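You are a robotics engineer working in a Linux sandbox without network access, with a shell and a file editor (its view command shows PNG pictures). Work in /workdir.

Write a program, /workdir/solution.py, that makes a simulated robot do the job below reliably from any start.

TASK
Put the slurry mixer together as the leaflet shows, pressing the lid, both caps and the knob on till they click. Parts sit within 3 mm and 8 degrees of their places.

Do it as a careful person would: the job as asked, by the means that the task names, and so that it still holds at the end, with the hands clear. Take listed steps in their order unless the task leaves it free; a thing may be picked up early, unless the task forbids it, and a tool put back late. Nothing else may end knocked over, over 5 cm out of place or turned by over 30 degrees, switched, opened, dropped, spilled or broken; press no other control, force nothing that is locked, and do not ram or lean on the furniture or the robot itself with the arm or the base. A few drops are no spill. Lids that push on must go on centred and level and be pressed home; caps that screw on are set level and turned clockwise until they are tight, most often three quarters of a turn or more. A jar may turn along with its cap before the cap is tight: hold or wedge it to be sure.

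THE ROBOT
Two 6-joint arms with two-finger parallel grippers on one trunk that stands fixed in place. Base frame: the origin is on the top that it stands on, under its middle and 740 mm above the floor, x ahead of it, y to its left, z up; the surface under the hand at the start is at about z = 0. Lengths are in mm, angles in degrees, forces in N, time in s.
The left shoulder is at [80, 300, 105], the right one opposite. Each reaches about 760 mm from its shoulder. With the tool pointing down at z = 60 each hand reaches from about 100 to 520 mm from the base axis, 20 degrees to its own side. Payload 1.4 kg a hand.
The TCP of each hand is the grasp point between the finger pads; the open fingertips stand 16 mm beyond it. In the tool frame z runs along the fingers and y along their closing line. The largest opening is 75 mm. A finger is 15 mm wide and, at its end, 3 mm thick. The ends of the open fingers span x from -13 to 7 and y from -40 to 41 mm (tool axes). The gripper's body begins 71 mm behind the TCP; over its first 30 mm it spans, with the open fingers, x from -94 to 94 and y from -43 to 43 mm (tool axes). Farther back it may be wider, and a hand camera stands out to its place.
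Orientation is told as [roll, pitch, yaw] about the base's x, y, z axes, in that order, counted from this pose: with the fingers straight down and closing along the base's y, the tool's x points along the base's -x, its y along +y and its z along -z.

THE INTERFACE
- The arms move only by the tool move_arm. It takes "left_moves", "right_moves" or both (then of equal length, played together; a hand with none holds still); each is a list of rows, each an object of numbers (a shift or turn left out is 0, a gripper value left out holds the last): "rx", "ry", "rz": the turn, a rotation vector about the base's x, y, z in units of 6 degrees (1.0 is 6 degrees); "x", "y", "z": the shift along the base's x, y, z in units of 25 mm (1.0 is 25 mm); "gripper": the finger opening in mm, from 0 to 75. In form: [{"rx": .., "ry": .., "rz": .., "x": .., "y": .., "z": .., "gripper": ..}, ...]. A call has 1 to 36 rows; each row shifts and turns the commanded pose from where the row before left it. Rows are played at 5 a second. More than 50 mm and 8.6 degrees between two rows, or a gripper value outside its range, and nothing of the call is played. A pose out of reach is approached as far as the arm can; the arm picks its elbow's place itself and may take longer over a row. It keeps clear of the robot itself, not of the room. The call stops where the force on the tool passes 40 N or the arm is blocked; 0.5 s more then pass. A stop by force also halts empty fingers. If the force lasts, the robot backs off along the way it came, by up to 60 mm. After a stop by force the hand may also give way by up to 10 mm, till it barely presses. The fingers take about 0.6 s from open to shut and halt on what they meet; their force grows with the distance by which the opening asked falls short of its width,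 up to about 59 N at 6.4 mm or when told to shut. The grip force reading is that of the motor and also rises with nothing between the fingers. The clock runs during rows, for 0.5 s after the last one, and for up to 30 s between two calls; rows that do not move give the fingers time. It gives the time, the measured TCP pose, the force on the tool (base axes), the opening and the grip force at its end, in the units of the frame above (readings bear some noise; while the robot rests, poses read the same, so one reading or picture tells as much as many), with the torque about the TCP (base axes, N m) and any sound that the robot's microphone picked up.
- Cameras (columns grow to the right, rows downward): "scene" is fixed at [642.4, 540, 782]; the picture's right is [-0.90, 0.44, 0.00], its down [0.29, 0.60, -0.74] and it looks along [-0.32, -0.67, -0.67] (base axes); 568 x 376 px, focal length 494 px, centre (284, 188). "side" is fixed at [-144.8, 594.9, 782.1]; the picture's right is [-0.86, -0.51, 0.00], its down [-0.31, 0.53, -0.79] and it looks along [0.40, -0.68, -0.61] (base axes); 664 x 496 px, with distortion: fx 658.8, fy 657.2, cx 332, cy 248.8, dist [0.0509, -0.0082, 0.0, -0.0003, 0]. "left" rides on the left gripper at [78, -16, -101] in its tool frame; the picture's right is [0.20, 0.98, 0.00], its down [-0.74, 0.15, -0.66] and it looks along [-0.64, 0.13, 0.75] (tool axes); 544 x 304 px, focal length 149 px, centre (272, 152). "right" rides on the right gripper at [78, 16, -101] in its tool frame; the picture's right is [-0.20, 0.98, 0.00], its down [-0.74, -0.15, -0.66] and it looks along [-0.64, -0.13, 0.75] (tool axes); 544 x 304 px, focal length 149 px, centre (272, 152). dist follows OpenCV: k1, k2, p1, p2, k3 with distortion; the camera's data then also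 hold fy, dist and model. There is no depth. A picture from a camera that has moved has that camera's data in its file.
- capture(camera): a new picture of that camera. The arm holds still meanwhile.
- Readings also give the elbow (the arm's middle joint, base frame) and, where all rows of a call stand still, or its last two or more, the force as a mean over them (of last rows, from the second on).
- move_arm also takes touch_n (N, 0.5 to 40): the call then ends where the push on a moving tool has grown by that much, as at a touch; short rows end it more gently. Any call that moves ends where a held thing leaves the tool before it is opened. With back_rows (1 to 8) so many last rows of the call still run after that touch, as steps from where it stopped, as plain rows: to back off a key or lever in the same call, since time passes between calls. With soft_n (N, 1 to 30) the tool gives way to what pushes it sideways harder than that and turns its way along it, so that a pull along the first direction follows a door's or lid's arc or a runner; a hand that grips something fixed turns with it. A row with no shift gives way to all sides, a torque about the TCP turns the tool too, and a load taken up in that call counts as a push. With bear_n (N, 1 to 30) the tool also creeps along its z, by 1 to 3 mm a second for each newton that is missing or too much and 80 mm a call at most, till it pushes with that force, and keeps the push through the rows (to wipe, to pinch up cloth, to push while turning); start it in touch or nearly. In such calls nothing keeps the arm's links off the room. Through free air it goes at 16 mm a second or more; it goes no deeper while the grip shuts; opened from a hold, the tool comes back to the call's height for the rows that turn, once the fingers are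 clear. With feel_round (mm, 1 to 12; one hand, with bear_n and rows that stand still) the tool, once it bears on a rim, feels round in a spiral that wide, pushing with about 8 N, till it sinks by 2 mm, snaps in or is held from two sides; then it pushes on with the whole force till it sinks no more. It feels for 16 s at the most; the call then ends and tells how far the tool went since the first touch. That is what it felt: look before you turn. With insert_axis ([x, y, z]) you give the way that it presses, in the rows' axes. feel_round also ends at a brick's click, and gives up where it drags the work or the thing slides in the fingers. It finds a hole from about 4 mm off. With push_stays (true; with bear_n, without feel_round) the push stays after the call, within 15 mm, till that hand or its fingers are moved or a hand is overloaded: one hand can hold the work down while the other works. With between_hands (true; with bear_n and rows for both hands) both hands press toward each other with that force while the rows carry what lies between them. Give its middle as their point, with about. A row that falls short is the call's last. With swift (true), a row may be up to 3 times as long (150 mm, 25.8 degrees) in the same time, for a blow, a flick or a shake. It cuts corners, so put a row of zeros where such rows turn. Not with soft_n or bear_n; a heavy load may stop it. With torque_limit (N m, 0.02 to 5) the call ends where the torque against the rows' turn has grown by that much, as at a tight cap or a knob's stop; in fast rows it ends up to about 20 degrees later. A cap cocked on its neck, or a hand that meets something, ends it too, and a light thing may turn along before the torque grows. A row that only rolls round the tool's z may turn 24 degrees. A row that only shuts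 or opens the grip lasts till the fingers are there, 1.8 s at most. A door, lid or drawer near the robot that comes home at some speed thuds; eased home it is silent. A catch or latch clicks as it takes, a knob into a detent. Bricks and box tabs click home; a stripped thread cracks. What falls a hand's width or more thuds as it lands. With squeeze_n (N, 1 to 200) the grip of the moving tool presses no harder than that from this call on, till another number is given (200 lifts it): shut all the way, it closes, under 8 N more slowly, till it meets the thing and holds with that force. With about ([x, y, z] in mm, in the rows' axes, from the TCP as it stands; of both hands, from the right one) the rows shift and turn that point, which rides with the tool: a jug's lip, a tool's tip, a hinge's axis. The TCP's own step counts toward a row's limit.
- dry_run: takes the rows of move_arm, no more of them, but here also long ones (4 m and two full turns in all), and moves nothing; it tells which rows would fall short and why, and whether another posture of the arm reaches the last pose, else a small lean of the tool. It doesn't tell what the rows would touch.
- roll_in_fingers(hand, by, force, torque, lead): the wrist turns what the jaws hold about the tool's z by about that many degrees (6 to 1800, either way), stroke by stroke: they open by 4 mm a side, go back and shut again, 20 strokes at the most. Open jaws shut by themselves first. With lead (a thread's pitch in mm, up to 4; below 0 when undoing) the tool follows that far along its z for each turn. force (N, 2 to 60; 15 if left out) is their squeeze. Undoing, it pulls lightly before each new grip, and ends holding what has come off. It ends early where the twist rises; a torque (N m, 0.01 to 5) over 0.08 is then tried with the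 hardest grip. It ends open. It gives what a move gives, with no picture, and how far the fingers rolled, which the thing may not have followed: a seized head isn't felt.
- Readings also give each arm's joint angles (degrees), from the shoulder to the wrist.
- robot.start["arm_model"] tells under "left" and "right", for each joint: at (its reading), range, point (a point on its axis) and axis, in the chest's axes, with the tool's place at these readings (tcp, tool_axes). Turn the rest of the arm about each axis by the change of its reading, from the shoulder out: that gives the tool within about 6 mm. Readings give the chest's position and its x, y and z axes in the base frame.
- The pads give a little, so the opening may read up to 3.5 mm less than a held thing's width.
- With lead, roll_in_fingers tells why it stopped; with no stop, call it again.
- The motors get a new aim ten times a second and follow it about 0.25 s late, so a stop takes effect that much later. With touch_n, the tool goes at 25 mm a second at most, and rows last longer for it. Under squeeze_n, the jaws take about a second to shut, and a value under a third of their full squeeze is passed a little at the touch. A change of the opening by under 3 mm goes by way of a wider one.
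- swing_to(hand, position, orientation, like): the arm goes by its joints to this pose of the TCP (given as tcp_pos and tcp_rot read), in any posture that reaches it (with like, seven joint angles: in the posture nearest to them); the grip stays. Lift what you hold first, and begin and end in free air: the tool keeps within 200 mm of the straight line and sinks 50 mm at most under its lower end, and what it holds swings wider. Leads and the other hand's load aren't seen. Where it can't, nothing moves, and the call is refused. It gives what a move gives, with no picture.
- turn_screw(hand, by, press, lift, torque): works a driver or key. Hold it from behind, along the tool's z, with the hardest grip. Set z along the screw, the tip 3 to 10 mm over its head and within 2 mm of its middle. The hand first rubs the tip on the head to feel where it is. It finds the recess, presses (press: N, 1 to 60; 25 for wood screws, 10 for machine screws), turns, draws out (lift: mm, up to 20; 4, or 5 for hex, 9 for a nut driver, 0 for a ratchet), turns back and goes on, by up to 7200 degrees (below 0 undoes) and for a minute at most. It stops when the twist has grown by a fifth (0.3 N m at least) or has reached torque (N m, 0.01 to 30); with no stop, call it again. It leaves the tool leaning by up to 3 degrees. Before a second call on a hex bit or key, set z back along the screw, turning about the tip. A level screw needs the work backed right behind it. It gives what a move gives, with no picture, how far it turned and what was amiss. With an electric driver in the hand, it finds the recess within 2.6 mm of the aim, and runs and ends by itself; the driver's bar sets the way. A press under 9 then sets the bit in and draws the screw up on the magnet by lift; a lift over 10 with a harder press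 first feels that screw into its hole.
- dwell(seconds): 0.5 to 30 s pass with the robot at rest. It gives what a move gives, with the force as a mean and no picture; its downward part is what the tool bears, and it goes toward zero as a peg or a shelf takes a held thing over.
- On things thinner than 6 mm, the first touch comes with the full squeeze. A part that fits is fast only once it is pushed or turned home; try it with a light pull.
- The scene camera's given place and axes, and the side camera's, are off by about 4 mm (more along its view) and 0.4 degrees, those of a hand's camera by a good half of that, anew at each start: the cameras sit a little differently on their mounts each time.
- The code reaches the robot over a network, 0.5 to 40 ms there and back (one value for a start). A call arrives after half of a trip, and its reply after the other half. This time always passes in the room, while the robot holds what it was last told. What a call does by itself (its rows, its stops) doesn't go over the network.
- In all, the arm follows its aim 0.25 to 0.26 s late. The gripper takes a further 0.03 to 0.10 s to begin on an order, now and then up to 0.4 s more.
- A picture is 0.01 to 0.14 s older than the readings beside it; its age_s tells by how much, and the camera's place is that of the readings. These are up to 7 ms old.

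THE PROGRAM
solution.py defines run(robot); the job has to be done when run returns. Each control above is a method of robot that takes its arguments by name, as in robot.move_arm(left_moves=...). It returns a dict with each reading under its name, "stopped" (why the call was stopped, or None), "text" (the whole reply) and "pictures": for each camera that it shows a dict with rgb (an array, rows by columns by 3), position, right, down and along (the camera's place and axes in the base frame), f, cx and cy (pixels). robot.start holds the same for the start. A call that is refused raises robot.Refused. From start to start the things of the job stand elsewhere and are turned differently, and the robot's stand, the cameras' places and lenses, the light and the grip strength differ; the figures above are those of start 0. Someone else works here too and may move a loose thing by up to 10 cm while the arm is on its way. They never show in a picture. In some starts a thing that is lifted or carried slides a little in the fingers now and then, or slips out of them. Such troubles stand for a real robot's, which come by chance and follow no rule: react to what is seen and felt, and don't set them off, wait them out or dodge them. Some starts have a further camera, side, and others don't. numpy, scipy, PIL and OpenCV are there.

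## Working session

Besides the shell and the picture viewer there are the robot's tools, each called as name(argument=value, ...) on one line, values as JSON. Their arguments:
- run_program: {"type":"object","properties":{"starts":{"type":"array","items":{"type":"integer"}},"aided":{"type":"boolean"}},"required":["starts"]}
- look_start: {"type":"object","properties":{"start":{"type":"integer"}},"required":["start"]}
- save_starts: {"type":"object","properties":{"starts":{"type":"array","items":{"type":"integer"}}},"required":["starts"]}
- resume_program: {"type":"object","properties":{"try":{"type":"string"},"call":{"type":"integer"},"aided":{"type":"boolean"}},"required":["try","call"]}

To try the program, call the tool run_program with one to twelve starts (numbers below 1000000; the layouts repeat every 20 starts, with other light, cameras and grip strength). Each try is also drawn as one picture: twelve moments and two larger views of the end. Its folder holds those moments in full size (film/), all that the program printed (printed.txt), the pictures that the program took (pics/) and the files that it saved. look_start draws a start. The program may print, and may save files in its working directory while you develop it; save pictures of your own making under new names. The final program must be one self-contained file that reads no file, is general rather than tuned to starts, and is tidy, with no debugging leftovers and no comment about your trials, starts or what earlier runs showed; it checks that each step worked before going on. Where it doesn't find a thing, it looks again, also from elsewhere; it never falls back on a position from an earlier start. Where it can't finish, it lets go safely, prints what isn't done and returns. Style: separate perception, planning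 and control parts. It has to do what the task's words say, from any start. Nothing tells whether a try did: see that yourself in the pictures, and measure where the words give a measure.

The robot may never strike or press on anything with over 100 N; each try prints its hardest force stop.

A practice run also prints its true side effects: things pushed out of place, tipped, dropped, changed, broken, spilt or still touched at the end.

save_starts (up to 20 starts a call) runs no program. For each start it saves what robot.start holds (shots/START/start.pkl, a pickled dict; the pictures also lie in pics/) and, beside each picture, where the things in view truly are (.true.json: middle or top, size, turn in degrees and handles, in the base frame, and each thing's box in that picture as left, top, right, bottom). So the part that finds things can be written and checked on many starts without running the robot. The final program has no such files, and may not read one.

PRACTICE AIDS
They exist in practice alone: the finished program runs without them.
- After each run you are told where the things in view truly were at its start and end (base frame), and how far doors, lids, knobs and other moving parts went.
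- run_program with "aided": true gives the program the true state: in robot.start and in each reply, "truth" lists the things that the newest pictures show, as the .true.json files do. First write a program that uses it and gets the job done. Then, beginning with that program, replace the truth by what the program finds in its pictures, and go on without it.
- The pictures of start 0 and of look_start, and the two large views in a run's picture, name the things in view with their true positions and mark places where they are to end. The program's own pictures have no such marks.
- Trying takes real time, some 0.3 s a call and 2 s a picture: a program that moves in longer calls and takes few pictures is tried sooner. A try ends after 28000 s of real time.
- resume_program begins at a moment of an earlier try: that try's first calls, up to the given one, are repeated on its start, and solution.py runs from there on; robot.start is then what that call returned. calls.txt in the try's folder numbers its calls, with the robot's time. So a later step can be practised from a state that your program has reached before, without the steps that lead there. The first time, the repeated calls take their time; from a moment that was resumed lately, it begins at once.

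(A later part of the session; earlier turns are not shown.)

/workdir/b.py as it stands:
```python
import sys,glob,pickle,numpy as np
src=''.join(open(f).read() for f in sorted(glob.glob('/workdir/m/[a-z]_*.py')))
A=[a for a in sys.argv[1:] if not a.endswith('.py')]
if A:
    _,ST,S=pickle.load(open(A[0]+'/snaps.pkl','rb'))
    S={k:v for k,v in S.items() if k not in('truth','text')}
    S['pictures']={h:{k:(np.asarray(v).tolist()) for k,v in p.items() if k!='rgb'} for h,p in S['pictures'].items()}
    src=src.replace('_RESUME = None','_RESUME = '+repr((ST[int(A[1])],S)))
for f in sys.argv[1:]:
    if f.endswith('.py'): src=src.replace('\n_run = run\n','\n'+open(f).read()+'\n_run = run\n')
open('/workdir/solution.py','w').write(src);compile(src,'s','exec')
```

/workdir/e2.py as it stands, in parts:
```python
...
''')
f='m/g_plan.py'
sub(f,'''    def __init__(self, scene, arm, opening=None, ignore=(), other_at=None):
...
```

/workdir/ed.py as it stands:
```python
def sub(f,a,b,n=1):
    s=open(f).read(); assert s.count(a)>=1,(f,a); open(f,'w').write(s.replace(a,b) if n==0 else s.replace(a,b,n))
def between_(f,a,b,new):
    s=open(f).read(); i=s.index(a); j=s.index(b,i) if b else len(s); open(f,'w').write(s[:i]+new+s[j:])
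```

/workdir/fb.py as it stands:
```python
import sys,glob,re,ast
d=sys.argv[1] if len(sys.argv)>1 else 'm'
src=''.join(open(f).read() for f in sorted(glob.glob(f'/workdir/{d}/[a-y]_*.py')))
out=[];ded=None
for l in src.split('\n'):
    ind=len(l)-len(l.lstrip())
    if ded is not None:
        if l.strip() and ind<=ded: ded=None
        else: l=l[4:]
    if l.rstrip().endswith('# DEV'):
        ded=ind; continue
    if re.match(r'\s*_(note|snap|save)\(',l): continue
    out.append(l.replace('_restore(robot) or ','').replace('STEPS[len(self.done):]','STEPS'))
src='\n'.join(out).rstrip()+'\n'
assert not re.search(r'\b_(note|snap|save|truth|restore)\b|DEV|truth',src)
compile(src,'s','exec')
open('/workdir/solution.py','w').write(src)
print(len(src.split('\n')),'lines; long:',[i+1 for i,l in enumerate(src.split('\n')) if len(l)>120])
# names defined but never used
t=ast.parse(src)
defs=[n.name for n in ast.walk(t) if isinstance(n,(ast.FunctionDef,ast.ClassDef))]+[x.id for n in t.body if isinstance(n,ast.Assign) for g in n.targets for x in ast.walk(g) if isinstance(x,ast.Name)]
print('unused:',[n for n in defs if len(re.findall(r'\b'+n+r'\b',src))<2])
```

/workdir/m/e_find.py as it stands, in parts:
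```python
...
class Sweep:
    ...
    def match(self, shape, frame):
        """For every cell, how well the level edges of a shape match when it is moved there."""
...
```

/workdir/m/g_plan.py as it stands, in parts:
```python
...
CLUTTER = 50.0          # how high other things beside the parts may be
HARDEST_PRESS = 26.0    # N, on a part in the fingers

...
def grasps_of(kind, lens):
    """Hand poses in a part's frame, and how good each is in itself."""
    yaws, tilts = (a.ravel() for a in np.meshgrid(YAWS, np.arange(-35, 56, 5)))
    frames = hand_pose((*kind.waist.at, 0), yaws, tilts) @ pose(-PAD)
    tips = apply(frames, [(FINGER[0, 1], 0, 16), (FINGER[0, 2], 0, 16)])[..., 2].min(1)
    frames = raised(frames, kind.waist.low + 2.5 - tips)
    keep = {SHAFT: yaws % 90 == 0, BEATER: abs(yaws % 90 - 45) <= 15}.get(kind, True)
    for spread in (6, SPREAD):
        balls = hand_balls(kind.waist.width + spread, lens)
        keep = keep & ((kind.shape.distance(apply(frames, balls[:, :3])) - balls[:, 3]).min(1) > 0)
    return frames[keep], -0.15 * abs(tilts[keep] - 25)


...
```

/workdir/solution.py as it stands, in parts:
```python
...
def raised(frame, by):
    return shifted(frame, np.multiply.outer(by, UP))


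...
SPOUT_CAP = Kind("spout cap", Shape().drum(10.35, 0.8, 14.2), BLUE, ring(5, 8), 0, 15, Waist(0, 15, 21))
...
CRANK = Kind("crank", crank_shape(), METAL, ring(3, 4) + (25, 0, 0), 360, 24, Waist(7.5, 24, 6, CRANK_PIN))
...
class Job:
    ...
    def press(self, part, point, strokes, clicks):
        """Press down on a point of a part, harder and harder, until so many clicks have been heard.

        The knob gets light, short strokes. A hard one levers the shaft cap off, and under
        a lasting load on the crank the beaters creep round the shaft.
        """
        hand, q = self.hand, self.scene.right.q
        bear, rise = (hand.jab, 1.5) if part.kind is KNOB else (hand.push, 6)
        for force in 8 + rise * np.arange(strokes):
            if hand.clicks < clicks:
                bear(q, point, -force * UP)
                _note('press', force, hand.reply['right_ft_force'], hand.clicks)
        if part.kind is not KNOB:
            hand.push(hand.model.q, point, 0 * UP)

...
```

```bash
cd /workdir && grep -n "FINGER\b\|^PAD" -A3 m/c_build.py m/b_shapes.py | head -50; python3 - <<'EOF'
import glob,re,collections
C=collections.defaultdict(list)
for f in sorted(glob.glob('runs/0[34]*/notes.txt')):
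    tilt=None
    for l in open(f):
        m=re.match(r'\d+ grasp (.*?) -?[\d.]+ (True|False) tilt (-?\d+)',l)
        if m: tilt=int(m[3]) if m[1]=='crank' else None
        elif tilt is not None and ' grip ' in l: C[tilt].append(l.split()[2]); tilt=None
        elif tilt is not None and 'did not close' in l: C[tilt].append('X'+f[5:8]); tilt=None
for k in sorted(C): print(k,C[k])
EOF
grep "grasp crank" runs/045_start324/notes.txt runs/042_start304/notes.txt
```

```text
m/c_build.py:8:FINGER = np.array([(15, -4, 5, 2.5), (-8, -24, 7, 7), (-36, -46, 7, 18), (-50, -63, 7, 23),
m/c_build.py-9-                   (-63, -76, 7, 23)], float)
m/c_build.py:10:PAD = np.array([-2.0, 0.0, 10.0])       # where the fingertips hold a part
m/c_build.py-11-
m/c_build.py-12-
m/c_build.py-13-def hand_shape(opening):
--
m/c_build.py:16:    for side, cuts in itertools.product((1, -1), (FINGER[:2], FINGER[1:])):
m/c_build.py-17-        hand.solid([(x, side * (opening / 2 + y), z)
m/c_build.py-18-                    for z, back, front, thick in cuts for x in (back, front) for y in (0, thick)])
m/c_build.py-19-    hand.solid(list(itertools.product((-94, 6), (-43, 43), (-92, -63))))
--
m/c_build.py:27:        back, front, thick = (np.interp(-z, -FINGER[:, 0], FINGER[:, k]) for k in (1, 2, 3))
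m/c_build.py-28-        r = max(thick / 2, 2)
m/c_build.py-29-        for side in (1, -1):
m/c_build.py-30-            balls += [(x, side * (opening / 2 + r), z, r + 0.3) for x in np.linspace(back + r, front - r, 5)]
-35 ['4.90', 'X037', '4.60', '4.80', '4.80', 'X046', 'X046', '4.80']
-30 ['X046', 'X046']
-25 ['4.80', '5.00', '4.90', '4.80', '4.80', '4.70']
-20 ['4.80', '4.80', '4.70', '5.00', '5.00', '4.70']
-15 ['4.80', '4.60', '5.10', '4.90', '4.80', '4.70', '5.30', '5.00']
10 ['5.00']
15 ['5.00', '5.00', '5.00', '4.90', '5.10', '4.90']
20 ['4.90', '5.10', '4.80']
25 ['5.00', '5.10', '5.10', '5.30', '5.20', '5.00', '4.80', '4.80', '4.80', '5.00', '4.80', '5.20', '5.00', '4.80', '4.90', '4.80', '4.90', '4.90', '5.00', '5.30', '5.10', '5.10', '5.30', '5.20', '5.00', '5.00', '5.00', '5.00', '4.80', '4.80', '4.90', '5.00', '5.10', '5.00', '5.00', '5.00', '5.30', '5.30', '5.00', '5.10', '4.90', '5.10', '4.90', '4.80', '5.10', '5.10', '4.80', '5.30', '4.90', '4.80', '4.60', '4.80', '5.00', '5.10', '4.80', '4.90', '5.10', '5.00', '4.90', '4.90', '5.10', '5.20', '5.00', '5.10', '5.20', '5.00', '5.00', '4.70', '5.20']
30 ['5.00', '4.60', '4.80', '5.20', '4.90', '4.80', '4.90', '4.80', '4.80', '4.90', '4.60']
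35 ['4.80', '4.80', '5.00', '5.00']
40 ['4.80']
runs/045_start324/notes.txt:314 grasp crank 32.11 True tilt -35 [ 56.  11. 130.  64. 117. -44.] [  3.  16.  89.  65.  59. 105.]
runs/042_start304/notes.txt:312 grasp crank 32.76 True tilt -35 [ 56.  11. 131.  63. 116. -45.] [  3.  16.  89.  65.  59. 105.]
```

```bash
cd /workdir && python3 - <<'EOF'
from ed import *
sub('m/g_plan.py','''    frames = raised(frames, kind.waist.low + 2.5 - tips)
''','''    spare = 2.5 + (kind is CRANK) * np.maximum(-tilts / 12, 0)      # fingers that lean back may catch the crank's arm
    frames = raised(frames, kind.waist.low + spare - tips)
''')
EOF
python3 fb.py; python3 b.py runs/045_start310 241 && python3 - <<'EOF'
from ed import *
sub('solution.py','HARDEST_PRESS = 26.0','HARDEST_PRESS = 0.0')
sub('solution.py','for force in 8 + rise * np.arange(strokes):','for force in 8 + rise * np.arange(strokes) + 14 * (part.kind is SPOUT_CAP):')
sub('solution.py','STEPS[len(self.done):]','STEPS[len(self.done):7]')
EOF
```

```text
2186 lines; long: []
unused: []
```

resume_program(try="runs/045_start310", call=241, aided=true)

```text
start 310: the program ran to its end; ended at 751 s after 79 calls; force stops 0; side effects: none; picture: runs/047_start310/film.png
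truly, at the start (base frame, mm): mixer jug middle [301.0, -112.0, 55.0], turned -87.0 degrees; square shaft middle [451.0, -9.0, 81.0], turned -70.0 degrees; wire beater middle [110.0, -101.0, 15.0], turned -13.0 degrees; beater spacer middle [388.0, -174.0, 6.0], turned 179.0 degrees; wire beater middle [264.0, 25.0, 15.0], turned 114.0 degrees; shaft bush middle [185.0, -131.0, 12.0], turned 177.0 degrees; mixer crank middle [280.0, -300.0, 12.0], turned 128.0 degrees; mixer lid middle [395.0, -291.0, 13.0], turned -114.0 degrees; shaft cap middle [196.0, -175.0, 8.0], turned 12.0 degrees; crank knob middle [212.0, -231.0, 14.0], turned -120.0 degrees; spout cap middle [219.0, -59.0, 8.0], turned -36.0 degrees; broccoli crown middle [386.0, 279.0, 29.0], turned -146.0 degrees; broccoli crown middle [386.0, 207.0, 29.0], turned -99.0 degrees; pineapple chunk middle [312.0, 279.0, 18.0], turned -177.0 degrees; pineapple chunk middle [313.0, 206.0, 18.0], turned -130.0 degrees; vegetable board middle [314.0, 207.0, 5.0], turned -90.0 degrees
truly, at the end (base frame, mm): mixer jug middle [302.0, -112.0, 55.0], turned -87.0 degrees; square shaft middle [301.0, -93.0, 83.0], turned -86.0 degrees; wire beater middle [301.0, -92.0, 85.0], turned -87.0 degrees; beater spacer middle [301.0, -92.0, 65.0], turned -176.0 degrees; wire beater middle [301.0, -92.0, 43.0], turned 96.0 degrees; shaft bush middle [301.0, -93.0, 126.0], turned -179.0 degrees; mixer crank middle [280.0, -300.0, 12.0], turned 128.0 degrees; mixer lid middle [300.0, -92.0, 115.0], turned -87.0 degrees; shaft cap middle [196.0, -175.0, 8.0], turned 12.0 degrees; crank knob middle [212.0, -231.0, 14.0], turned -120.0 degrees; spout cap middle [267.0, -94.0, 123.0], turned -19.0 degrees; pineapple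 chunk middle [312.0, 279.0, 18.0], turned -177.0 degrees; broccoli crown middle [386.0, 279.0, 29.0], turned -146.0 degrees; mushroom cap middle [242.0, 279.0, 21.0], turned 121.0 degrees; pineapple chunk middle [313.0, 206.0, 18.0], turned -130.0 degrees; broccoli crown middle [386.0, 207.0, 29.0], turned -99.0 degrees
Setback with the spout cap: the arm fell short
The mixer is put together.
```

```bash
cd /workdir && grep -v "drift\|checkjug\|watch\|jugmatch" runs/047_start310/notes.txt | grep -B5 -A8 SETBACK | cut -c1-220; rm -rf bak/m13; cp -r m bak/m13; python3 fb.py; cp solution.py bak/solution_m13.py; grep -v "drift\|checkjug\|no way" runs/045_start322/notes.txt | awk '$1>=318 && $1<=350' | cut -c1-160 | head -30
```

```text
22 lined [-0.07  0.52  9.48] miss [ 0.98 -0.41  1.05 -0.38  0.25 -0.21]
25 lined [0.36 0.28 3.3 ] miss [ 0.33 -0.05  0.47  0.09  0.46  0.11]
26 in [-0.27  0.23 -5.64] [-3.3, -1.7, 2.9]
28 seen [ 0.21  0.85 -5.22] [([267.0, -94.0, 124.0], -19.0, 4, [116.0, 132.0])]
29 TEXT right hand out of reach, approached as far as the arm can: row 6 (row 6: the arm would meet the robot's body; short by 19.0 mm and 4.0 degrees) heard: snap
30 SETBACK the arm fell short
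34 placed spout cap [([266.0, -94.0, 123.0], -19.0, 0, [115.0, 130.0])] [([302.0, -112.0, 55.0], -87.0, 0, [0.0, 110.0])]
34 SAVE 6 cpu 10
34 grasp bush 47.99 True tilt 25 [ 55. -29. 148.  35.  92.  11.] [ 39.  -5. 105.  54.  83.  -8.]
39 confirm bush 0.70 [-0.01 -0.05  0.   -0.    0.    0.06]
40 down [-0.23  0.1   0.1   0.07  0.03  0.03]
41 confirm bush 0.60 [-0.06 -0.03  0.   -0.    0.   -0.46]
42 down [-0.2   0.18  0.16  0.27  0.06 -0.13]
43 grip 24.00
2186 lines; long: []
unused: []
318 grasp spacer -7.84 False tilt -10 [ 63. -23. 150.  65.  97. -43.] [ 11.  19. 110.  62.  83.  49.]
321 grasp spacer -7.54 False tilt -20 [ -3. -14. 149.  65.  78.  39.] [  2.   3. 134.  45.  71. 102.]
324 grasp spacer -10.44 False tilt -5 [ 56. -27. 151.  64.  93. -42.] [ 13.  15. 114.  58.  87.  59.]
327 grasp spacer -11.02 False tilt 5 [ 30. -34. 153.  61.  92.  21.] [ 17.   9. 119.  54.  95.  63.]
330 grasp spacer -9.11 False tilt -15 [  0. -20. 150.  65.  81.  43.] [ 36.  22. 108.  64. 102. -52.]
333 grasp spacer -10.18 False tilt 0 [ 28. -28. 150.  62.  90.  19.] [ 15.  12. 117.  56.  91.  61.]
336 grasp spacer -10.13 True tilt -35 [-11.   3. 144.  67.  73.  28.] [  1.  23. 101.  50.  58. 109.]
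341 confirm spacer 0.68 [-0.06  0.17  0.   -0.    0.    0.26]
342 down [-0.82 -0.42 -0.52 -0.14  0.13 -0.03]
343 confirm spacer 0.82 [ 0.06 -0.15 -0.   -0.    0.    0.32]
344 down [-1.07  0.85 -0.68  0.04  0.31  0.01]
345 grip 16.90
347 hold 0.70 0.69 [ 0.32  0.31 -0.67  0.02  0.47 -0.45] [ 0.27  0.06  0.22  0.38  3.08 -0.1 ] 16.90
350 hold 0.21 0.24 [ 0.31  0.22 -0.3  -0.02 -0.1   0.16] [ 0.14  0.31 -2.16  0.36 -6.56  0.6 ] 16.90
350 watch jug 0.60 [-0.06  0.1  -0.   -0.   -0.    0.73] shaft 0.00 [ 0.01 -0.06 -0.    0.33  0.12  0.5 ] spacer 0.77 [-0.    0.05  0.32 -0.04 -0.12 -0.09]
350 jugmatch 1 0.60 [0.6] [ 459.37 -162.52   -0.  ]
```

```bash
cd /workdir && for d in runs/0[2-4]*_start*; do n=${d##*start}; if [ $((n%20)) -eq 2 ] && [ -f $d/printed.txt ]; then echo "$d: $(grep -c 'no way to grasp' $d/printed.txt) $(grep -c 'fell short' $d/printed.txt) $(tail -1 $d/printed.txt | cut -c1-60)"; fi; done; cat runs/0{37,38,39,40,42,45}_*/printed.txt | grep -v 310 | cut -c1-75 | sed 's/row [0-9]*/row/' | sort | uniq -c | sort -rn
```

```text
runs/020_start2: 0 0 The mixer is put together.
runs/022_start22: 0 0 The mixer is put together.
runs/024_start102: 0 0 The mixer is put together.
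runs/031_start122: 0 0 The mixer is put together.
runs/032_start142: 0 0 The mixer is put together.
runs/035_start162: 0 0 The mixer is put together.
runs/036_start182: 0 0 Stopped: not found: beater. Not put on: beater, spacer, beat
runs/037_start182: 1 0 The mixer is put together.
runs/038_start222: 1 0 The mixer is put together.
runs/040_start302: 1 0 The mixer is put together.
runs/045_start322: 2 0 The mixer is put together.
     63 The mixer is put together.
     13 Setback with the spout cap: there is no way to carry it
     12 Setback with the crank: the fingers did not close on it
      9 Setback with the spout cap: something is in the hand's way
      8 Setback with the spout cap: the arm fell short
      6 Setback with the spout cap: the right hand was held up
      5 Setback with the spout cap: the right arm finds no free way back
      5 Setback with the spacer: there is no way to grasp it
      4 Setback with the shaft cap: the arm fell short
      4 Setback with the lid: it is not where it was
      4 Setback with the beater: it is not where it was
      3 Setback with the spout cap: it is not where it was
      3 Setback with the knob: it is not where it was
      2 Stopped: the spout cap could not be put in its place. Not put on: spout cap
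      2 Setback with the shaft: the jug is not where it was
      2 Setback with the crank: stopped in row (right hand): the held thing left
      2 Setback with the bush: it does not go on
      1 The hands could not be put away: the spout cap could not be put in its plac
      1 Stopped: not found: knob. Not put on: knob
      1 Stopped: not found: crank. Not put on: crank, shaft cap, knob
      1 Stopped: not found: beater. Not put on: beater, spacer, beater, lid, spout 
      1 Setback with the spout cap: it does not go on
      1 Setback with the shaft cap: stopped in row (right hand): the arm was bloc
      1 Setback with the shaft cap: it is not where it was
      1 Setback with the lid: stopped in row (right hand): the held thing left th
      1 Setback with the lid: stopped in row (right hand): the held thing left t
      1 Setback with the lid: it has to be grasped another way
      1 Setback with the crank: the way is out of the arm's reach
      1 Setback with the crank: stopped in row (right hand): the held thing left 
      1 Setback with the crank: it is not where it was
      1 Setback with the bush: it is not where it was
      1 Setback with the beater: it is not on its seat
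```

```bash
cd /workdir && python3 b.py && df -h /workdir | tail -1
```

```text
/dev/vda        252G  2.7G   79G   4% /
```

run_program(starts=[340,344,346,348,349,352,353,354,355,356,357,358], aided=true)

```text
start 340: the program ran to its end; ended at 1243 s after 525 calls; force stops 0; side effects: none; picture: runs/048_start340/film.png
truly, at the start (base frame, mm): mixer jug middle [241.0, -196.0, 55.0], turned -107.0 degrees; square shaft middle [465.0, 19.0, 81.0], turned -84.0 degrees; wire beater middle [136.0, -25.0, 15.0], turned -157.0 degrees; beater spacer middle [467.0, 116.0, 6.0], turned 41.0 degrees; wire beater middle [367.0, 26.0, 15.0], turned -46.0 degrees; shaft bush middle [455.0, -137.0, 12.0], turned 134.0 degrees; mixer crank middle [376.0, -103.0, 12.0], turned 79.0 degrees; mixer lid middle [398.0, -235.0, 13.0], turned -73.0 degrees; shaft cap middle [497.0, -213.0, 8.0], turned -129.0 degrees; crank knob middle [235.0, -33.0, 14.0], turned -84.0 degrees; spout cap middle [491.0, -321.0, 8.0], turned 17.0 degrees; broccoli crown middle [386.0, 279.0, 29.0], turned -146.0 degrees; broccoli crown middle [386.0, 207.0, 29.0], turned -99.0 degrees; pineapple chunk middle [312.0, 279.0, 18.0], turned -177.0 degrees; pineapple chunk middle [313.0, 206.0, 18.0], turned -130.0 degrees; vegetable board middle [314.0, 207.0, 5.0], turned -90.0 degrees
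truly, at the end (base frame, mm): mixer jug middle [241.0, -196.0, 55.0], turned -107.0 degrees; square shaft middle [246.0, -176.0, 83.0], turned -5.0 degrees; wire beater middle [247.0, -176.0, 44.0], turned 179.0 degrees; beater spacer middle [247.0, -177.0, 65.0], turned -6.0 degrees; wire beater middle [247.0, -176.0, 86.0], turned -94.0 degrees; shaft bush middle [246.0, -177.0, 126.0], turned 175.0 degrees; mixer crank middle [243.0, -196.0, 150.0], turned -98.0 degrees; mixer lid middle [247.0, -177.0, 115.0], turned -95.0 degrees; shaft cap middle [246.0, -176.0, 158.0], turned -111.0 degrees; crank knob middle [239.0, -218.0, 160.0], turned -122.0 degrees; spout cap middle [213.0, -174.0, 123.0], turned 50.0 degrees; pineapple chunk middle [312.0, 279.0, 18.0], turned -177.0 degrees; broccoli crown middle [386.0, 279.0, 29.0], turned -146.0 degrees; mushroom cap middle [242.0, 279.0, 21.0], turned 121.0 degrees; pineapple chunk middle [313.0, 206.0, 18.0], turned -130.0 degrees; broccoli crown middle [386.0, 207.0, 29.0], turned -99.0 degrees
Setback with the crank: it is not where it was
The mixer is put together.

start 344: the program ran to its end; ended at 1479 s after 615 calls; force stops 0; side effects: none; picture: runs/048_start344/film.png
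truly, at the start (base frame, mm): mixer jug middle [445.0, -138.0, 55.0], turned -100.0 degrees; square shaft middle [416.0, 8.0, 81.0], turned -79.0 degrees; wire beater middle [126.0, -144.0, 15.0], turned 165.0 degrees; beater spacer middle [256.0, -145.0, 6.0], turned 0.0 degrees; wire beater middle [326.0, 39.0, 15.0], turned -6.0 degrees; shaft bush middle [270.0, -45.0, 12.0], turned -85.0 degrees; mixer crank middle [233.0, -262.0, 12.0], turned 109.0 degrees; mixer lid middle [346.0, -287.0, 13.0], turned -99.0 degrees; shaft cap middle [135.0, -240.0, 8.0], turned 41.0 degrees; crank knob middle [330.0, -123.0, 14.0], turned 34.0 degrees; spout cap middle [491.0, -326.0, 8.0], turned 77.0 degrees; broccoli crown middle [386.0, 279.0, 29.0], turned -146.0 degrees; broccoli crown middle [386.0, 207.0, 29.0], turned -99.0 degrees; pineapple chunk middle [312.0, 279.0, 18.0], turned -177.0 degrees; pineapple chunk middle [313.0, 206.0, 18.0], turned -130.0 degrees; vegetable board middle [314.0, 207.0, 5.0], turned -90.0 degrees
truly, at the end (base frame, mm): mixer jug middle [445.0, -138.0, 55.0], turned -100.0 degrees; square shaft middle [449.0, -118.0, 83.0], turned -99.0 degrees; wire beater middle [450.0, -117.0, 85.0], turned 81.0 degrees; beater spacer middle [449.0, -117.0, 65.0], turned -7.0 degrees; wire beater middle [450.0, -117.0, 43.0], turned -9.0 degrees; shaft bush middle [449.0, -118.0, 126.0], turned -99.0 degrees; mixer crank middle [446.0, -136.0, 150.0], turned -101.0 degrees; mixer lid middle [449.0, -118.0, 115.0], turned -101.0 degrees; shaft cap middle [450.0, -117.0, 158.0], turned -34.0 degrees; crank knob middle [442.0, -158.0, 160.0], turned 31.0 degrees; spout cap middle [416.0, -112.0, 123.0], turned 104.0 degrees; pineapple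 chunk middle [312.0, 279.0, 18.0], turned -177.0 degrees; broccoli crown middle [386.0, 279.0, 29.0], turned -146.0 degrees; pineapple chunk middle [313.0, 206.0, 18.0], turned -130.0 degrees; broccoli crown middle [386.0, 207.0, 29.0], turned -99.0 degrees; mushroom cap middle [242.0, 207.0, 21.0], turned 168.0 degrees
Setback with the shaft: stopped in row 16 (right hand): the held thing left the tool; the commanded pose is now the measured one
Setback with the shaft: the fingers did not close on it
Setback with the beater: it is not where it was
The mixer is put together.

start 346: the program ran to its end; ended at 1276 s after 535 calls; force stops 0; side effects: none; picture: runs/048_start346/film.png
truly, at the start (base frame, mm): mixer jug middle [372.0, -133.0, 55.0], turned -88.0 degrees; square shaft middle [471.0, 53.0, 81.0], turned -80.0 degrees; wire beater middle [251.0, -42.0, 15.0], turned -14.0 degrees; beater spacer middle [470.0, -105.0, 6.0], turned -144.0 degrees; wire beater middle [367.0, 26.0, 15.0], turned -166.0 degrees; shaft bush middle [290.0, -194.0, 12.0], turned -69.0 degrees; mixer crank middle [168.0, -223.0, 12.0], turned 48.0 degrees; mixer lid middle [450.0, -284.0, 13.0], turned -178.0 degrees; shaft cap middle [291.0, -236.0, 8.0], turned -170.0 degrees; crank knob middle [364.0, -306.0, 14.0], turned 34.0 degrees; spout cap middle [246.0, 49.0, 8.0], turned 28.0 degrees; broccoli crown middle [386.0, 279.0, 29.0], turned -146.0 degrees; broccoli crown middle [386.0, 207.0, 29.0], turned -99.0 degrees; pineapple chunk middle [312.0, 279.0, 18.0], turned -177.0 degrees; pineapple chunk middle [313.0, 206.0, 18.0], turned -130.0 degrees; vegetable board middle [314.0, 207.0, 5.0], turned -90.0 degrees
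truly, at the end (base frame, mm): mixer jug middle [372.0, -133.0, 55.0], turned -88.0 degrees; square shaft middle [371.0, -113.0, 83.0], turned -87.0 degrees; wire beater middle [371.0, -112.0, 44.0], turned 6.0 degrees; beater spacer middle [371.0, -113.0, 65.0], turned 5.0 degrees; wire beater middle [371.0, -113.0, 85.0], turned -175.0 degrees; shaft bush middle [371.0, -113.0, 126.0], turned -86.0 degrees; mixer crank middle [370.0, -134.0, 150.0], turned -89.0 degrees; mixer lid middle [371.0, -113.0, 115.0], turned -88.0 degrees; shaft cap middle [370.0, -113.0, 158.0], turned -160.0 degrees; crank knob middle [371.0, -156.0, 159.0], turned 61.0 degrees; spout cap middle [337.0, -114.0, 123.0], turned -1.0 degrees; broccoli crown middle [386.0, 279.0, 29.0], turned -146.0 degrees; pineapple chunk middle [312.0, 279.0, 18.0], turned -177.0 degrees; mushroom cap middle [242.0, 279.0, 21.0], turned 121.0 degrees; pineapple chunk middle [313.0, 206.0, 18.0], turned -130.0 degrees; broccoli crown middle [386.0, 207.0, 29.0], turned -99.0 degrees
Setback with the lid: it is not where it was
The mixer is put together.

start 348: the program ran to its end; ended at 1129 s after 491 calls; force stops 0; side effects: none; picture: runs/048_start348/film.png
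truly, at the start (base frame, mm): mixer jug middle [373.0, -123.0, 55.0], turned 75.0 degrees; square shaft middle [467.0, 46.0, 81.0], turned -90.0 degrees; wire beater middle [120.0, 3.0, 15.0], turned 97.0 degrees; beater spacer middle [399.0, 31.0, 6.0], turned -78.0 degrees; wire beater middle [130.0, -106.0, 15.0], turned -17.0 degrees; shaft bush middle [273.0, -140.0, 12.0], turned -56.0 degrees; mixer crank middle [125.0, -196.0, 12.0], turned 40.0 degrees; mixer lid middle [343.0, -288.0, 13.0], turned 95.0 degrees; shaft cap middle [214.0, -136.0, 8.0], turned 180.0 degrees; crank knob middle [239.0, 48.0, 14.0], turned -177.0 degrees; spout cap middle [233.0, -235.0, 8.0], turned -179.0 degrees; broccoli crown middle [386.0, 279.0, 29.0], turned -146.0 degrees; broccoli crown middle [386.0, 207.0, 29.0], turned -99.0 degrees; pineapple chunk middle [312.0, 279.0, 18.0], turned -177.0 degrees; pineapple chunk middle [313.0, 206.0, 18.0], turned -130.0 degrees; vegetable board middle [314.0, 207.0, 5.0], turned -90.0 degrees
truly, at the end (base frame, mm): mixer jug middle [374.0, -123.0, 55.0], turned 75.0 degrees; square shaft middle [368.0, -142.0, 83.0], turned -107.0 degrees; wire beater middle [368.0, -143.0, 43.0], turned 77.0 degrees; beater spacer middle [368.0, -142.0, 65.0], turned -104.0 degrees; wire beater middle [368.0, -142.0, 85.0], turned -102.0 degrees; shaft bush middle [368.0, -142.0, 126.0], turned -109.0 degrees; mixer crank middle [374.0, -124.0, 150.0], turned 73.0 degrees; mixer lid middle [368.0, -142.0, 115.0], turned 68.0 degrees; shaft cap middle [368.0, -142.0, 158.0], turned 171.0 degrees; crank knob middle [380.0, -102.0, 160.0], turned 158.0 degrees; spout cap middle [400.0, -155.0, 123.0], turned -178.0 degrees; pineapple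 chunk middle [312.0, 279.0, 18.0], turned -177.0 degrees; broccoli crown middle [386.0, 279.0, 29.0], turned -146.0 degrees; mushroom cap middle [242.0, 279.0, 21.0], turned 121.0 degrees; pineapple chunk middle [313.0, 206.0, 18.0], turned -130.0 degrees; broccoli crown middle [386.0, 207.0, 29.0], turned -99.0 degrees
The mixer is put together.

start 349: the program ran to its end; ended at 1178 s after 505 calls; force stops 0; side effects: none; picture: runs/048_start349/film.png
truly, at the start (base frame, mm): mixer jug middle [334.0, -122.0, 55.0], turned -92.0 degrees; square shaft middle [466.0, 0.0, 81.0], turned -90.0 degrees; wire beater middle [242.0, 41.0, 15.0], turned -101.0 degrees; beater spacer middle [258.0, -162.0, 6.0], turned -22.0 degrees; wire beater middle [368.0, 31.0, 15.0], turned -66.0 degrees; shaft bush middle [194.0, -311.0, 12.0], turned -42.0 degrees; mixer crank middle [436.0, -140.0, 12.0], turned 55.0 degrees; mixer lid middle [387.0, -300.0, 13.0], turned 43.0 degrees; shaft cap middle [141.0, -47.0, 8.0], turned 113.0 degrees; crank knob middle [176.0, -97.0, 14.0], turned 123.0 degrees; spout cap middle [125.0, -213.0, 8.0], turned 95.0 degrees; broccoli crown middle [386.0, 279.0, 29.0], turned -146.0 degrees; broccoli crown middle [386.0, 207.0, 29.0], turned -99.0 degrees; pineapple chunk middle [312.0, 279.0, 18.0], turned -177.0 degrees; pineapple chunk middle [313.0, 206.0, 18.0], turned -130.0 degrees; vegetable board middle [314.0, 207.0, 5.0], turned -90.0 degrees
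truly, at the end (base frame, mm): mixer jug middle [335.0, -122.0, 55.0], turned -91.0 degrees; square shaft middle [336.0, -103.0, 83.0], turned -92.0 degrees; wire beater middle [336.0, -102.0, 86.0], turned -91.0 degrees; beater spacer middle [336.0, -102.0, 65.0], turned -2.0 degrees; wire beater middle [335.0, -103.0, 44.0], turned -2.0 degrees; shaft bush middle [336.0, -103.0, 126.0], turned 86.0 degrees; mixer crank middle [336.0, -123.0, 150.0], turned -92.0 degrees; mixer lid middle [335.0, -102.0, 115.0], turned -92.0 degrees; shaft cap middle [336.0, -103.0, 158.0], turned 82.0 degrees; crank knob middle [335.0, -145.0, 159.0], turned 95.0 degrees; spout cap middle [301.0, -101.0, 123.0], turned -108.0 degrees; pineapple chunk middle [312.0, 279.0, 18.0], turned -177.0 degrees; broccoli crown middle [386.0, 279.0, 29.0], turned -146.0 degrees; mushroom cap middle [242.0, 279.0, 21.0], turned 121.0 degrees; pineapple chunk middle [313.0, 206.0, 18.0], turned -130.0 degrees; broccoli crown middle [386.0, 207.0, 29.0], turned -99.0 degrees
The mixer is put together.

start 352: the program ran to its end; ended at 1058 s after 454 calls; force stops 0; side effects: none; picture: runs/048_start352/film.png
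truly, at the start (base frame, mm): mixer jug middle [302.0, -146.0, 55.0], turned -76.0 degrees; square shaft middle [483.0, 31.0, 81.0], turned -88.0 degrees; wire beater middle [235.0, 17.0, 15.0], turned -176.0 degrees; beater spacer middle [151.0, -250.0, 6.0], turned -3.0 degrees; wire beater middle [384.0, -3.0, 15.0], turned 171.0 degrees; shaft bush middle [445.0, -143.0, 12.0], turned 159.0 degrees; mixer crank middle [139.0, -186.0, 12.0], turned 30.0 degrees; mixer lid middle [280.0, -308.0, 13.0], turned -178.0 degrees; shaft cap middle [449.0, -284.0, 8.0], turned 108.0 degrees; crank knob middle [141.0, 57.0, 14.0], turned 41.0 degrees; spout cap middle [202.0, -222.0, 8.0], turned 36.0 degrees; broccoli crown middle [386.0, 279.0, 29.0], turned -146.0 degrees; broccoli crown middle [386.0, 207.0, 29.0], turned -99.0 degrees; pineapple chunk middle [312.0, 279.0, 18.0], turned -177.0 degrees; pineapple chunk middle [313.0, 206.0, 18.0], turned -130.0 degrees; vegetable board middle [314.0, 207.0, 5.0], turned -90.0 degrees
truly, at the end (base frame, mm): mixer jug middle [302.0, -146.0, 55.0], turned -76.0 degrees; square shaft middle [296.0, -126.0, 83.0], turned -74.0 degrees; wire beater middle [297.0, -126.0, 43.0], turned -165.0 degrees; beater spacer middle [296.0, -126.0, 65.0], turned -164.0 degrees; wire beater middle [297.0, -126.0, 85.0], turned -164.0 degrees; shaft bush middle [296.0, -127.0, 126.0], turned 106.0 degrees; mixer crank middle [301.0, -146.0, 150.0], turned -75.0 degrees; mixer lid middle [297.0, -127.0, 115.0], turned -76.0 degrees; shaft cap middle [296.0, -126.0, 158.0], turned 146.0 degrees; crank knob middle [307.0, -168.0, 160.0], turned -6.0 degrees; spout cap middle [264.0, -135.0, 123.0], turned 73.0 degrees; pineapple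 chunk middle [312.0, 279.0, 18.0], turned -177.0 degrees; broccoli crown middle [386.0, 279.0, 29.0], turned -146.0 degrees; mushroom cap middle [242.0, 279.0, 21.0], turned 121.0 degrees; pineapple chunk middle [313.0, 206.0, 18.0], turned -130.0 degrees; broccoli crown middle [386.0, 207.0, 29.0], turned -99.0 degrees
The mixer is put together.

start 353: the program ran to its end; ended at 1156 s after 516 calls; force stops 0; side effects: none; picture: runs/048_start353/film.png
truly, at the start (base frame, mm): mixer jug middle [337.0, -138.0, 55.0], turned -90.0 degrees; square shaft middle [466.0, 32.0, 81.0], turned -93.0 degrees; wire beater middle [262.0, 11.0, 15.0], turned -99.0 degrees; beater spacer middle [220.0, -194.0, 6.0], turned 60.0 degrees; wire beater middle [373.0, 6.0, 15.0], turned -77.0 degrees; shaft bush middle [188.0, 41.0, 12.0], turned 171.0 degrees; mixer crank middle [303.0, -261.0, 12.0], turned 114.0 degrees; mixer lid middle [458.0, -259.0, 13.0], turned -98.0 degrees; shaft cap middle [432.0, -123.0, 8.0], turned -46.0 degrees; crank knob middle [204.0, -104.0, 14.0], turned 52.0 degrees; spout cap middle [157.0, -64.0, 8.0], turned 36.0 degrees; broccoli crown middle [386.0, 279.0, 29.0], turned -146.0 degrees; broccoli crown middle [386.0, 207.0, 29.0], turned -99.0 degrees; pineapple chunk middle [312.0, 279.0, 18.0], turned -177.0 degrees; pineapple chunk middle [313.0, 206.0, 18.0], turned -130.0 degrees; vegetable board middle [314.0, 207.0, 5.0], turned -90.0 degrees
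truly, at the end (base frame, mm): mixer jug middle [337.0, -138.0, 55.0], turned -90.0 degrees; square shaft middle [338.0, -119.0, 83.0], turned -88.0 degrees; wire beater middle [338.0, -118.0, 44.0], turned -88.0 degrees; beater spacer middle [338.0, -118.0, 65.0], turned 92.0 degrees; wire beater middle [338.0, -118.0, 86.0], turned -85.0 degrees; shaft bush middle [338.0, -119.0, 126.0], turned 92.0 degrees; mixer crank middle [338.0, -139.0, 150.0], turned -90.0 degrees; mixer lid middle [337.0, -118.0, 115.0], turned -89.0 degrees; shaft cap middle [338.0, -119.0, 158.0], turned -123.0 degrees; crank knob middle [338.0, -162.0, 159.0], turned 17.0 degrees; spout cap middle [303.0, -119.0, 123.0], turned -1.0 degrees; pineapple chunk middle [312.0, 279.0, 18.0], turned -177.0 degrees; broccoli crown middle [386.0, 279.0, 29.0], turned -146.0 degrees; mushroom cap middle [242.0, 279.0, 21.0], turned 121.0 degrees; pineapple chunk middle [313.0, 206.0, 18.0], turned -130.0 degrees; broccoli crown middle [386.0, 207.0, 29.0], turned -99.0 degrees
Setback with the beater: it is not where it was
The mixer is put together.

start 354: the program ran to its end; ended at 1110 s after 479 calls; force stops 0; side effects: none; picture: runs/048_start354/film.png
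truly, at the start (base frame, mm): mixer jug middle [349.0, -117.0, 55.0], turned -83.0 degrees; square shaft middle [472.0, -33.0, 81.0], turned -89.0 degrees; wire beater middle [214.0, 29.0, 15.0], turned -112.0 degrees; beater spacer middle [432.0, -104.0, 6.0], turned 60.0 degrees; wire beater middle [369.0, 32.0, 15.0], turned 117.0 degrees; shaft bush middle [221.0, -308.0, 12.0], turned 128.0 degrees; mixer crank middle [248.0, -98.0, 12.0], turned -115.0 degrees; mixer lid middle [434.0, -269.0, 13.0], turned 82.0 degrees; shaft cap middle [181.0, -63.0, 8.0], turned 81.0 degrees; crank knob middle [443.0, -155.0, 14.0], turned 21.0 degrees; spout cap middle [146.0, -119.0, 8.0], turned -89.0 degrees; broccoli crown middle [386.0, 279.0, 29.0], turned -146.0 degrees; broccoli crown middle [386.0, 207.0, 29.0], turned -99.0 degrees; pineapple chunk middle [312.0, 279.0, 18.0], turned -177.0 degrees; pineapple chunk middle [313.0, 206.0, 18.0], turned -130.0 degrees; vegetable board middle [314.0, 207.0, 5.0], turned -90.0 degrees
truly, at the end (base frame, mm): mixer jug middle [349.0, -117.0, 55.0], turned -83.0 degrees; square shaft middle [347.0, -97.0, 83.0], turned -82.0 degrees; wire beater middle [348.0, -96.0, 85.0], turned -171.0 degrees; beater spacer middle [347.0, -97.0, 65.0], turned 98.0 degrees; wire beater middle [348.0, -97.0, 43.0], turned -173.0 degrees; shaft bush middle [347.0, -97.0, 126.0], turned -174.0 degrees; mixer crank middle [263.0, 2.0, 9.0], turned 57.0 degrees; mixer lid middle [347.0, -97.0, 115.0], turned -84.0 degrees; shaft cap middle [181.0, -63.0, 8.0], turned 81.0 degrees; crank knob middle [443.0, -155.0, 14.0], turned 21.0 degrees; spout cap middle [313.0, -100.0, 123.0], turned -103.0 degrees; pineapple chunk middle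 [312.0, 279.0, 18.0], turned -177.0 degrees; broccoli crown middle [386.0, 279.0, 29.0], turned -146.0 degrees; mushroom cap middle [242.0, 279.0, 21.0], turned 121.0 degrees; pineapple chunk middle [313.0, 206.0, 18.0], turned -130.0 degrees; broccoli crown middle [386.0, 207.0, 29.0], turned -99.0 degrees
Setback with the crank: stopped in row 12 (right hand): the held thing left the tool; the commanded pose is now the measured one
Stopped: not found: crank. Not put on: crank, shaft cap, knob

start 355: the program ran to its end; ended at 1206 s after 510 calls; force stops 0; side effects: none; picture: runs/048_start355/film.png
truly, at the start (base frame, mm): mixer jug middle [387.0, -121.0, 55.0], turned -90.0 degrees; square shaft middle [462.0, -8.0, 81.0], turned -95.0 degrees; wire beater middle [129.0, -57.0, 15.0], turned 72.0 degrees; beater spacer middle [217.0, -228.0, 6.0], turned -89.0 degrees; wire beater middle [271.0, 38.0, 15.0], turned -106.0 degrees; shaft bush middle [176.0, -169.0, 12.0], turned -19.0 degrees; mixer crank middle [241.0, -91.0, 12.0], turned 93.0 degrees; mixer lid middle [406.0, -291.0, 13.0], turned 10.0 degrees; shaft cap middle [479.0, -116.0, 8.0], turned -129.0 degrees; crank knob middle [257.0, -234.0, 14.0], turned 31.0 degrees; spout cap middle [310.0, -314.0, 8.0], turned -117.0 degrees; broccoli crown middle [386.0, 279.0, 29.0], turned -146.0 degrees; broccoli crown middle [386.0, 207.0, 29.0], turned -99.0 degrees; pineapple chunk middle [312.0, 279.0, 18.0], turned -177.0 degrees; pineapple chunk middle [313.0, 206.0, 18.0], turned -130.0 degrees; vegetable board middle [314.0, 207.0, 5.0], turned -90.0 degrees
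truly, at the end (base frame, mm): mixer jug middle [387.0, -121.0, 55.0], turned -90.0 degrees; square shaft middle [387.0, -101.0, 83.0], turned -91.0 degrees; wire beater middle [386.0, -100.0, 85.0], turned 0.0 degrees; beater spacer middle [387.0, -100.0, 65.0], turned -90.0 degrees; wire beater middle [386.0, -100.0, 43.0], turned -91.0 degrees; shaft bush middle [387.0, -101.0, 126.0], turned 0.0 degrees; mixer crank middle [386.0, -120.0, 150.0], turned -91.0 degrees; mixer lid middle [387.0, -101.0, 115.0], turned -90.0 degrees; shaft cap middle [387.0, -100.0, 158.0], turned 161.0 degrees; crank knob middle [386.0, -142.0, 160.0], turned 61.0 degrees; spout cap middle [353.0, -101.0, 123.0], turned -88.0 degrees; broccoli crown middle [386.0, 279.0, 29.0], turned -146.0 degrees; pineapple chunk middle [313.0, 206.0, 18.0], turned -130.0 degrees; broccoli crown middle [386.0, 207.0, 29.0], turned -99.0 degrees; mushroom cap middle [242.0, 207.0, 21.0], turned 168.0 degrees; vegetable board middle [314.0, 207.0, 5.0], turned -90.0 degrees
Setback with the lid: it is not where it was
The mixer is put together.

start 356: the program ran to its end; ended at 1009 s after 443 calls; force stops 0; side effects: none; picture: runs/048_start356/film.png
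truly, at the start (base frame, mm): mixer jug middle [432.0, -129.0, 55.0], turned -116.0 degrees; square shaft middle [468.0, 3.0, 81.0], turned -91.0 degrees; wire beater middle [136.0, 27.0, 15.0], turned 104.0 degrees; beater spacer middle [327.0, -122.0, 6.0], turned -175.0 degrees; wire beater middle [304.0, 31.0, 15.0], turned -43.0 degrees; shaft bush middle [201.0, -279.0, 12.0], turned 180.0 degrees; mixer crank middle [264.0, -314.0, 12.0], turned 101.0 degrees; mixer lid middle [102.0, -136.0, 13.0], turned -114.0 degrees; shaft cap middle [373.0, -291.0, 8.0], turned -23.0 degrees; crank knob middle [228.0, -83.0, 14.0], turned -164.0 degrees; spout cap middle [213.0, -146.0, 8.0], turned -148.0 degrees; broccoli crown middle [386.0, 279.0, 29.0], turned -146.0 degrees; broccoli crown middle [386.0, 207.0, 29.0], turned -99.0 degrees; pineapple chunk middle [312.0, 279.0, 18.0], turned -177.0 degrees; pineapple chunk middle [313.0, 206.0, 18.0], turned -130.0 degrees; vegetable board middle [314.0, 207.0, 5.0], turned -90.0 degrees
truly, at the end (base frame, mm): mixer jug middle [432.0, -129.0, 55.0], turned -116.0 degrees; square shaft middle [441.0, -111.0, 83.0], turned -26.0 degrees; wire beater middle [441.0, -110.0, 85.0], turned 64.0 degrees; beater spacer middle [441.0, -111.0, 65.0], turned 157.0 degrees; wire beater middle [441.0, -111.0, 43.0], turned -26.0 degrees; shaft bush middle [441.0, -111.0, 126.0], turned -114.0 degrees; mixer crank middle [433.0, -130.0, 150.0], turned -116.0 degrees; mixer lid middle [441.0, -111.0, 115.0], turned -116.0 degrees; shaft cap middle [441.0, -111.0, 158.0], turned 2.0 degrees; crank knob middle [423.0, -150.0, 160.0], turned 167.0 degrees; spout cap middle [410.0, -96.0, 123.0], turned 169.0 degrees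; pineapple chunk middle [312.0, 279.0, 18.0], turned -177.0 degrees; broccoli crown middle [386.0, 279.0, 29.0], turned -146.0 degrees; mushroom cap middle [242.0, 279.0, 21.0], turned 121.0 degrees; vegetable board middle [314.0, 207.0, 5.0], turned -90.0 degrees; pineapple chunk middle [314.0, 133.0, 18.0], turned -83.0 degrees
The mixer is put together.

start 357: the program ran to its end; ended at 1531 s after 642 calls; force stops 0; side effects: mx bush on the floor; picture: runs/048_start357/film.png
truly, at the start (base frame, mm): mixer jug middle [346.0, -116.0, 55.0], turned -89.0 degrees; square shaft middle [427.0, 11.0, 81.0], turned -94.0 degrees; wire beater middle [167.0, -36.0, 15.0], turned 23.0 degrees; beater spacer middle [455.0, -60.0, 6.0], turned -36.0 degrees; wire beater middle [298.0, 34.0, 15.0], turned -102.0 degrees; shaft bush middle [475.0, -111.0, 12.0], turned -12.0 degrees; mixer crank middle [251.0, -306.0, 12.0], turned 12.0 degrees; mixer lid middle [459.0, -285.0, 13.0], turned 170.0 degrees; shaft cap middle [164.0, -155.0, 8.0], turned -39.0 degrees; crank knob middle [244.0, -219.0, 14.0], turned -76.0 degrees; spout cap middle [216.0, -157.0, 8.0], turned -98.0 degrees; broccoli crown middle [386.0, 279.0, 29.0], turned -146.0 degrees; broccoli crown middle [386.0, 207.0, 29.0], turned -99.0 degrees; pineapple chunk middle [312.0, 279.0, 18.0], turned -177.0 degrees; pineapple chunk middle [313.0, 206.0, 18.0], turned -130.0 degrees; vegetable board middle [314.0, 207.0, 5.0], turned -90.0 degrees
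truly, at the end (base frame, mm): mixer jug middle [347.0, -115.0, 55.0], turned -89.0 degrees; square shaft middle [348.0, -94.0, 83.0], turned -178.0 degrees; wire beater middle [348.0, -95.0, 44.0], turned 3.0 degrees; beater spacer middle [349.0, -94.0, 65.0], turned -87.0 degrees; wire beater middle [349.0, -94.0, 86.0], turned -87.0 degrees; shaft bush middle [667.0, -925.0, -728.0], turned -78.0 degrees; mixer crank middle [251.0, -306.0, 12.0], turned 12.0 degrees; mixer lid middle [347.0, -96.0, 115.0], turned -89.0 degrees; shaft cap middle [164.0, -155.0, 8.0], turned -39.0 degrees; crank knob middle [244.0, -219.0, 14.0], turned -76.0 degrees; spout cap middle [313.0, -96.0, 123.0], turned -90.0 degrees; pineapple chunk middle [312.0, 279.0, 18.0], turned -177.0 degrees; broccoli crown middle [386.0, 279.0, 29.0], turned -146.0 degrees; mushroom cap middle [242.0, 279.0, 21.0], turned 121.0 degrees; pineapple chunk middle [313.0, 206.0, 18.0], turned -130.0 degrees; broccoli crown middle [386.0, 207.0, 29.0], turned -99.0 degrees
Setback with the bush: it does not go on
Setback with the bush: it does not go on
Setback with the bush: it does not go on
Setback with the bush: the fingers did not close on it
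Stopped: not found: bush. Not put on: bush, crank, shaft cap, knob

start 358: the program ran to its end; ended at 1041 s after 453 calls; force stops 0; side effects: none; picture: runs/048_start358/film.png
truly, at the start (base frame, mm): mixer jug middle [335.0, -118.0, 55.0], turned -2.0 degrees; square shaft middle [464.0, 21.0, 81.0], turned -90.0 degrees; wire beater middle [146.0, 17.0, 15.0], turned 82.0 degrees; beater spacer middle [370.0, 1.0, 6.0], turned -133.0 degrees; wire beater middle [251.0, 33.0, 15.0], turned -79.0 degrees; shaft bush middle [486.0, -45.0, 12.0], turned 65.0 degrees; mixer crank middle [186.0, -65.0, 12.0], turned 147.0 degrees; mixer lid middle [401.0, -340.0, 13.0], turned -20.0 degrees; shaft cap middle [303.0, -332.0, 8.0], turned 122.0 degrees; crank knob middle [274.0, -272.0, 14.0], turned 88.0 degrees; spout cap middle [222.0, -208.0, 8.0], turned 84.0 degrees; broccoli crown middle [386.0, 279.0, 29.0], turned -146.0 degrees; broccoli crown middle [386.0, 207.0, 29.0], turned -99.0 degrees; pineapple chunk middle [312.0, 279.0, 18.0], turned -177.0 degrees; pineapple chunk middle [313.0, 206.0, 18.0], turned -130.0 degrees; vegetable board middle [314.0, 207.0, 5.0], turned -90.0 degrees
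truly, at the end (base frame, mm): mixer jug middle [335.0, -118.0, 55.0], turned -2.0 degrees; square shaft middle [315.0, -117.0, 83.0], turned -92.0 degrees; wire beater middle [315.0, -118.0, 85.0], turned -1.0 degrees; beater spacer middle [315.0, -117.0, 65.0], turned -90.0 degrees; wire beater middle [314.0, -117.0, 43.0], turned -91.0 degrees; shaft bush middle [316.0, -117.0, 126.0], turned 87.0 degrees; mixer crank middle [335.0, -118.0, 150.0], turned -3.0 degrees; mixer lid middle [315.0, -117.0, 115.0], turned -3.0 degrees; shaft cap middle [315.0, -118.0, 158.0], turned 167.0 degrees; crank knob middle [358.0, -120.0, 160.0], turned 110.0 degrees; spout cap middle [313.0, -151.0, 123.0], turned 134.0 degrees; pineapple chunk middle [312.0, 279.0, 18.0], turned -177.0 degrees; broccoli crown middle [386.0, 279.0, 29.0], turned -146.0 degrees; mushroom cap middle [242.0, 279.0, 21.0], turned 121.0 degrees; pineapple chunk middle [313.0, 206.0, 18.0], turned -130.0 degrees; broccoli crown middle [386.0, 207.0, 29.0], turned -99.0 degrees
The mixer is put together.
```

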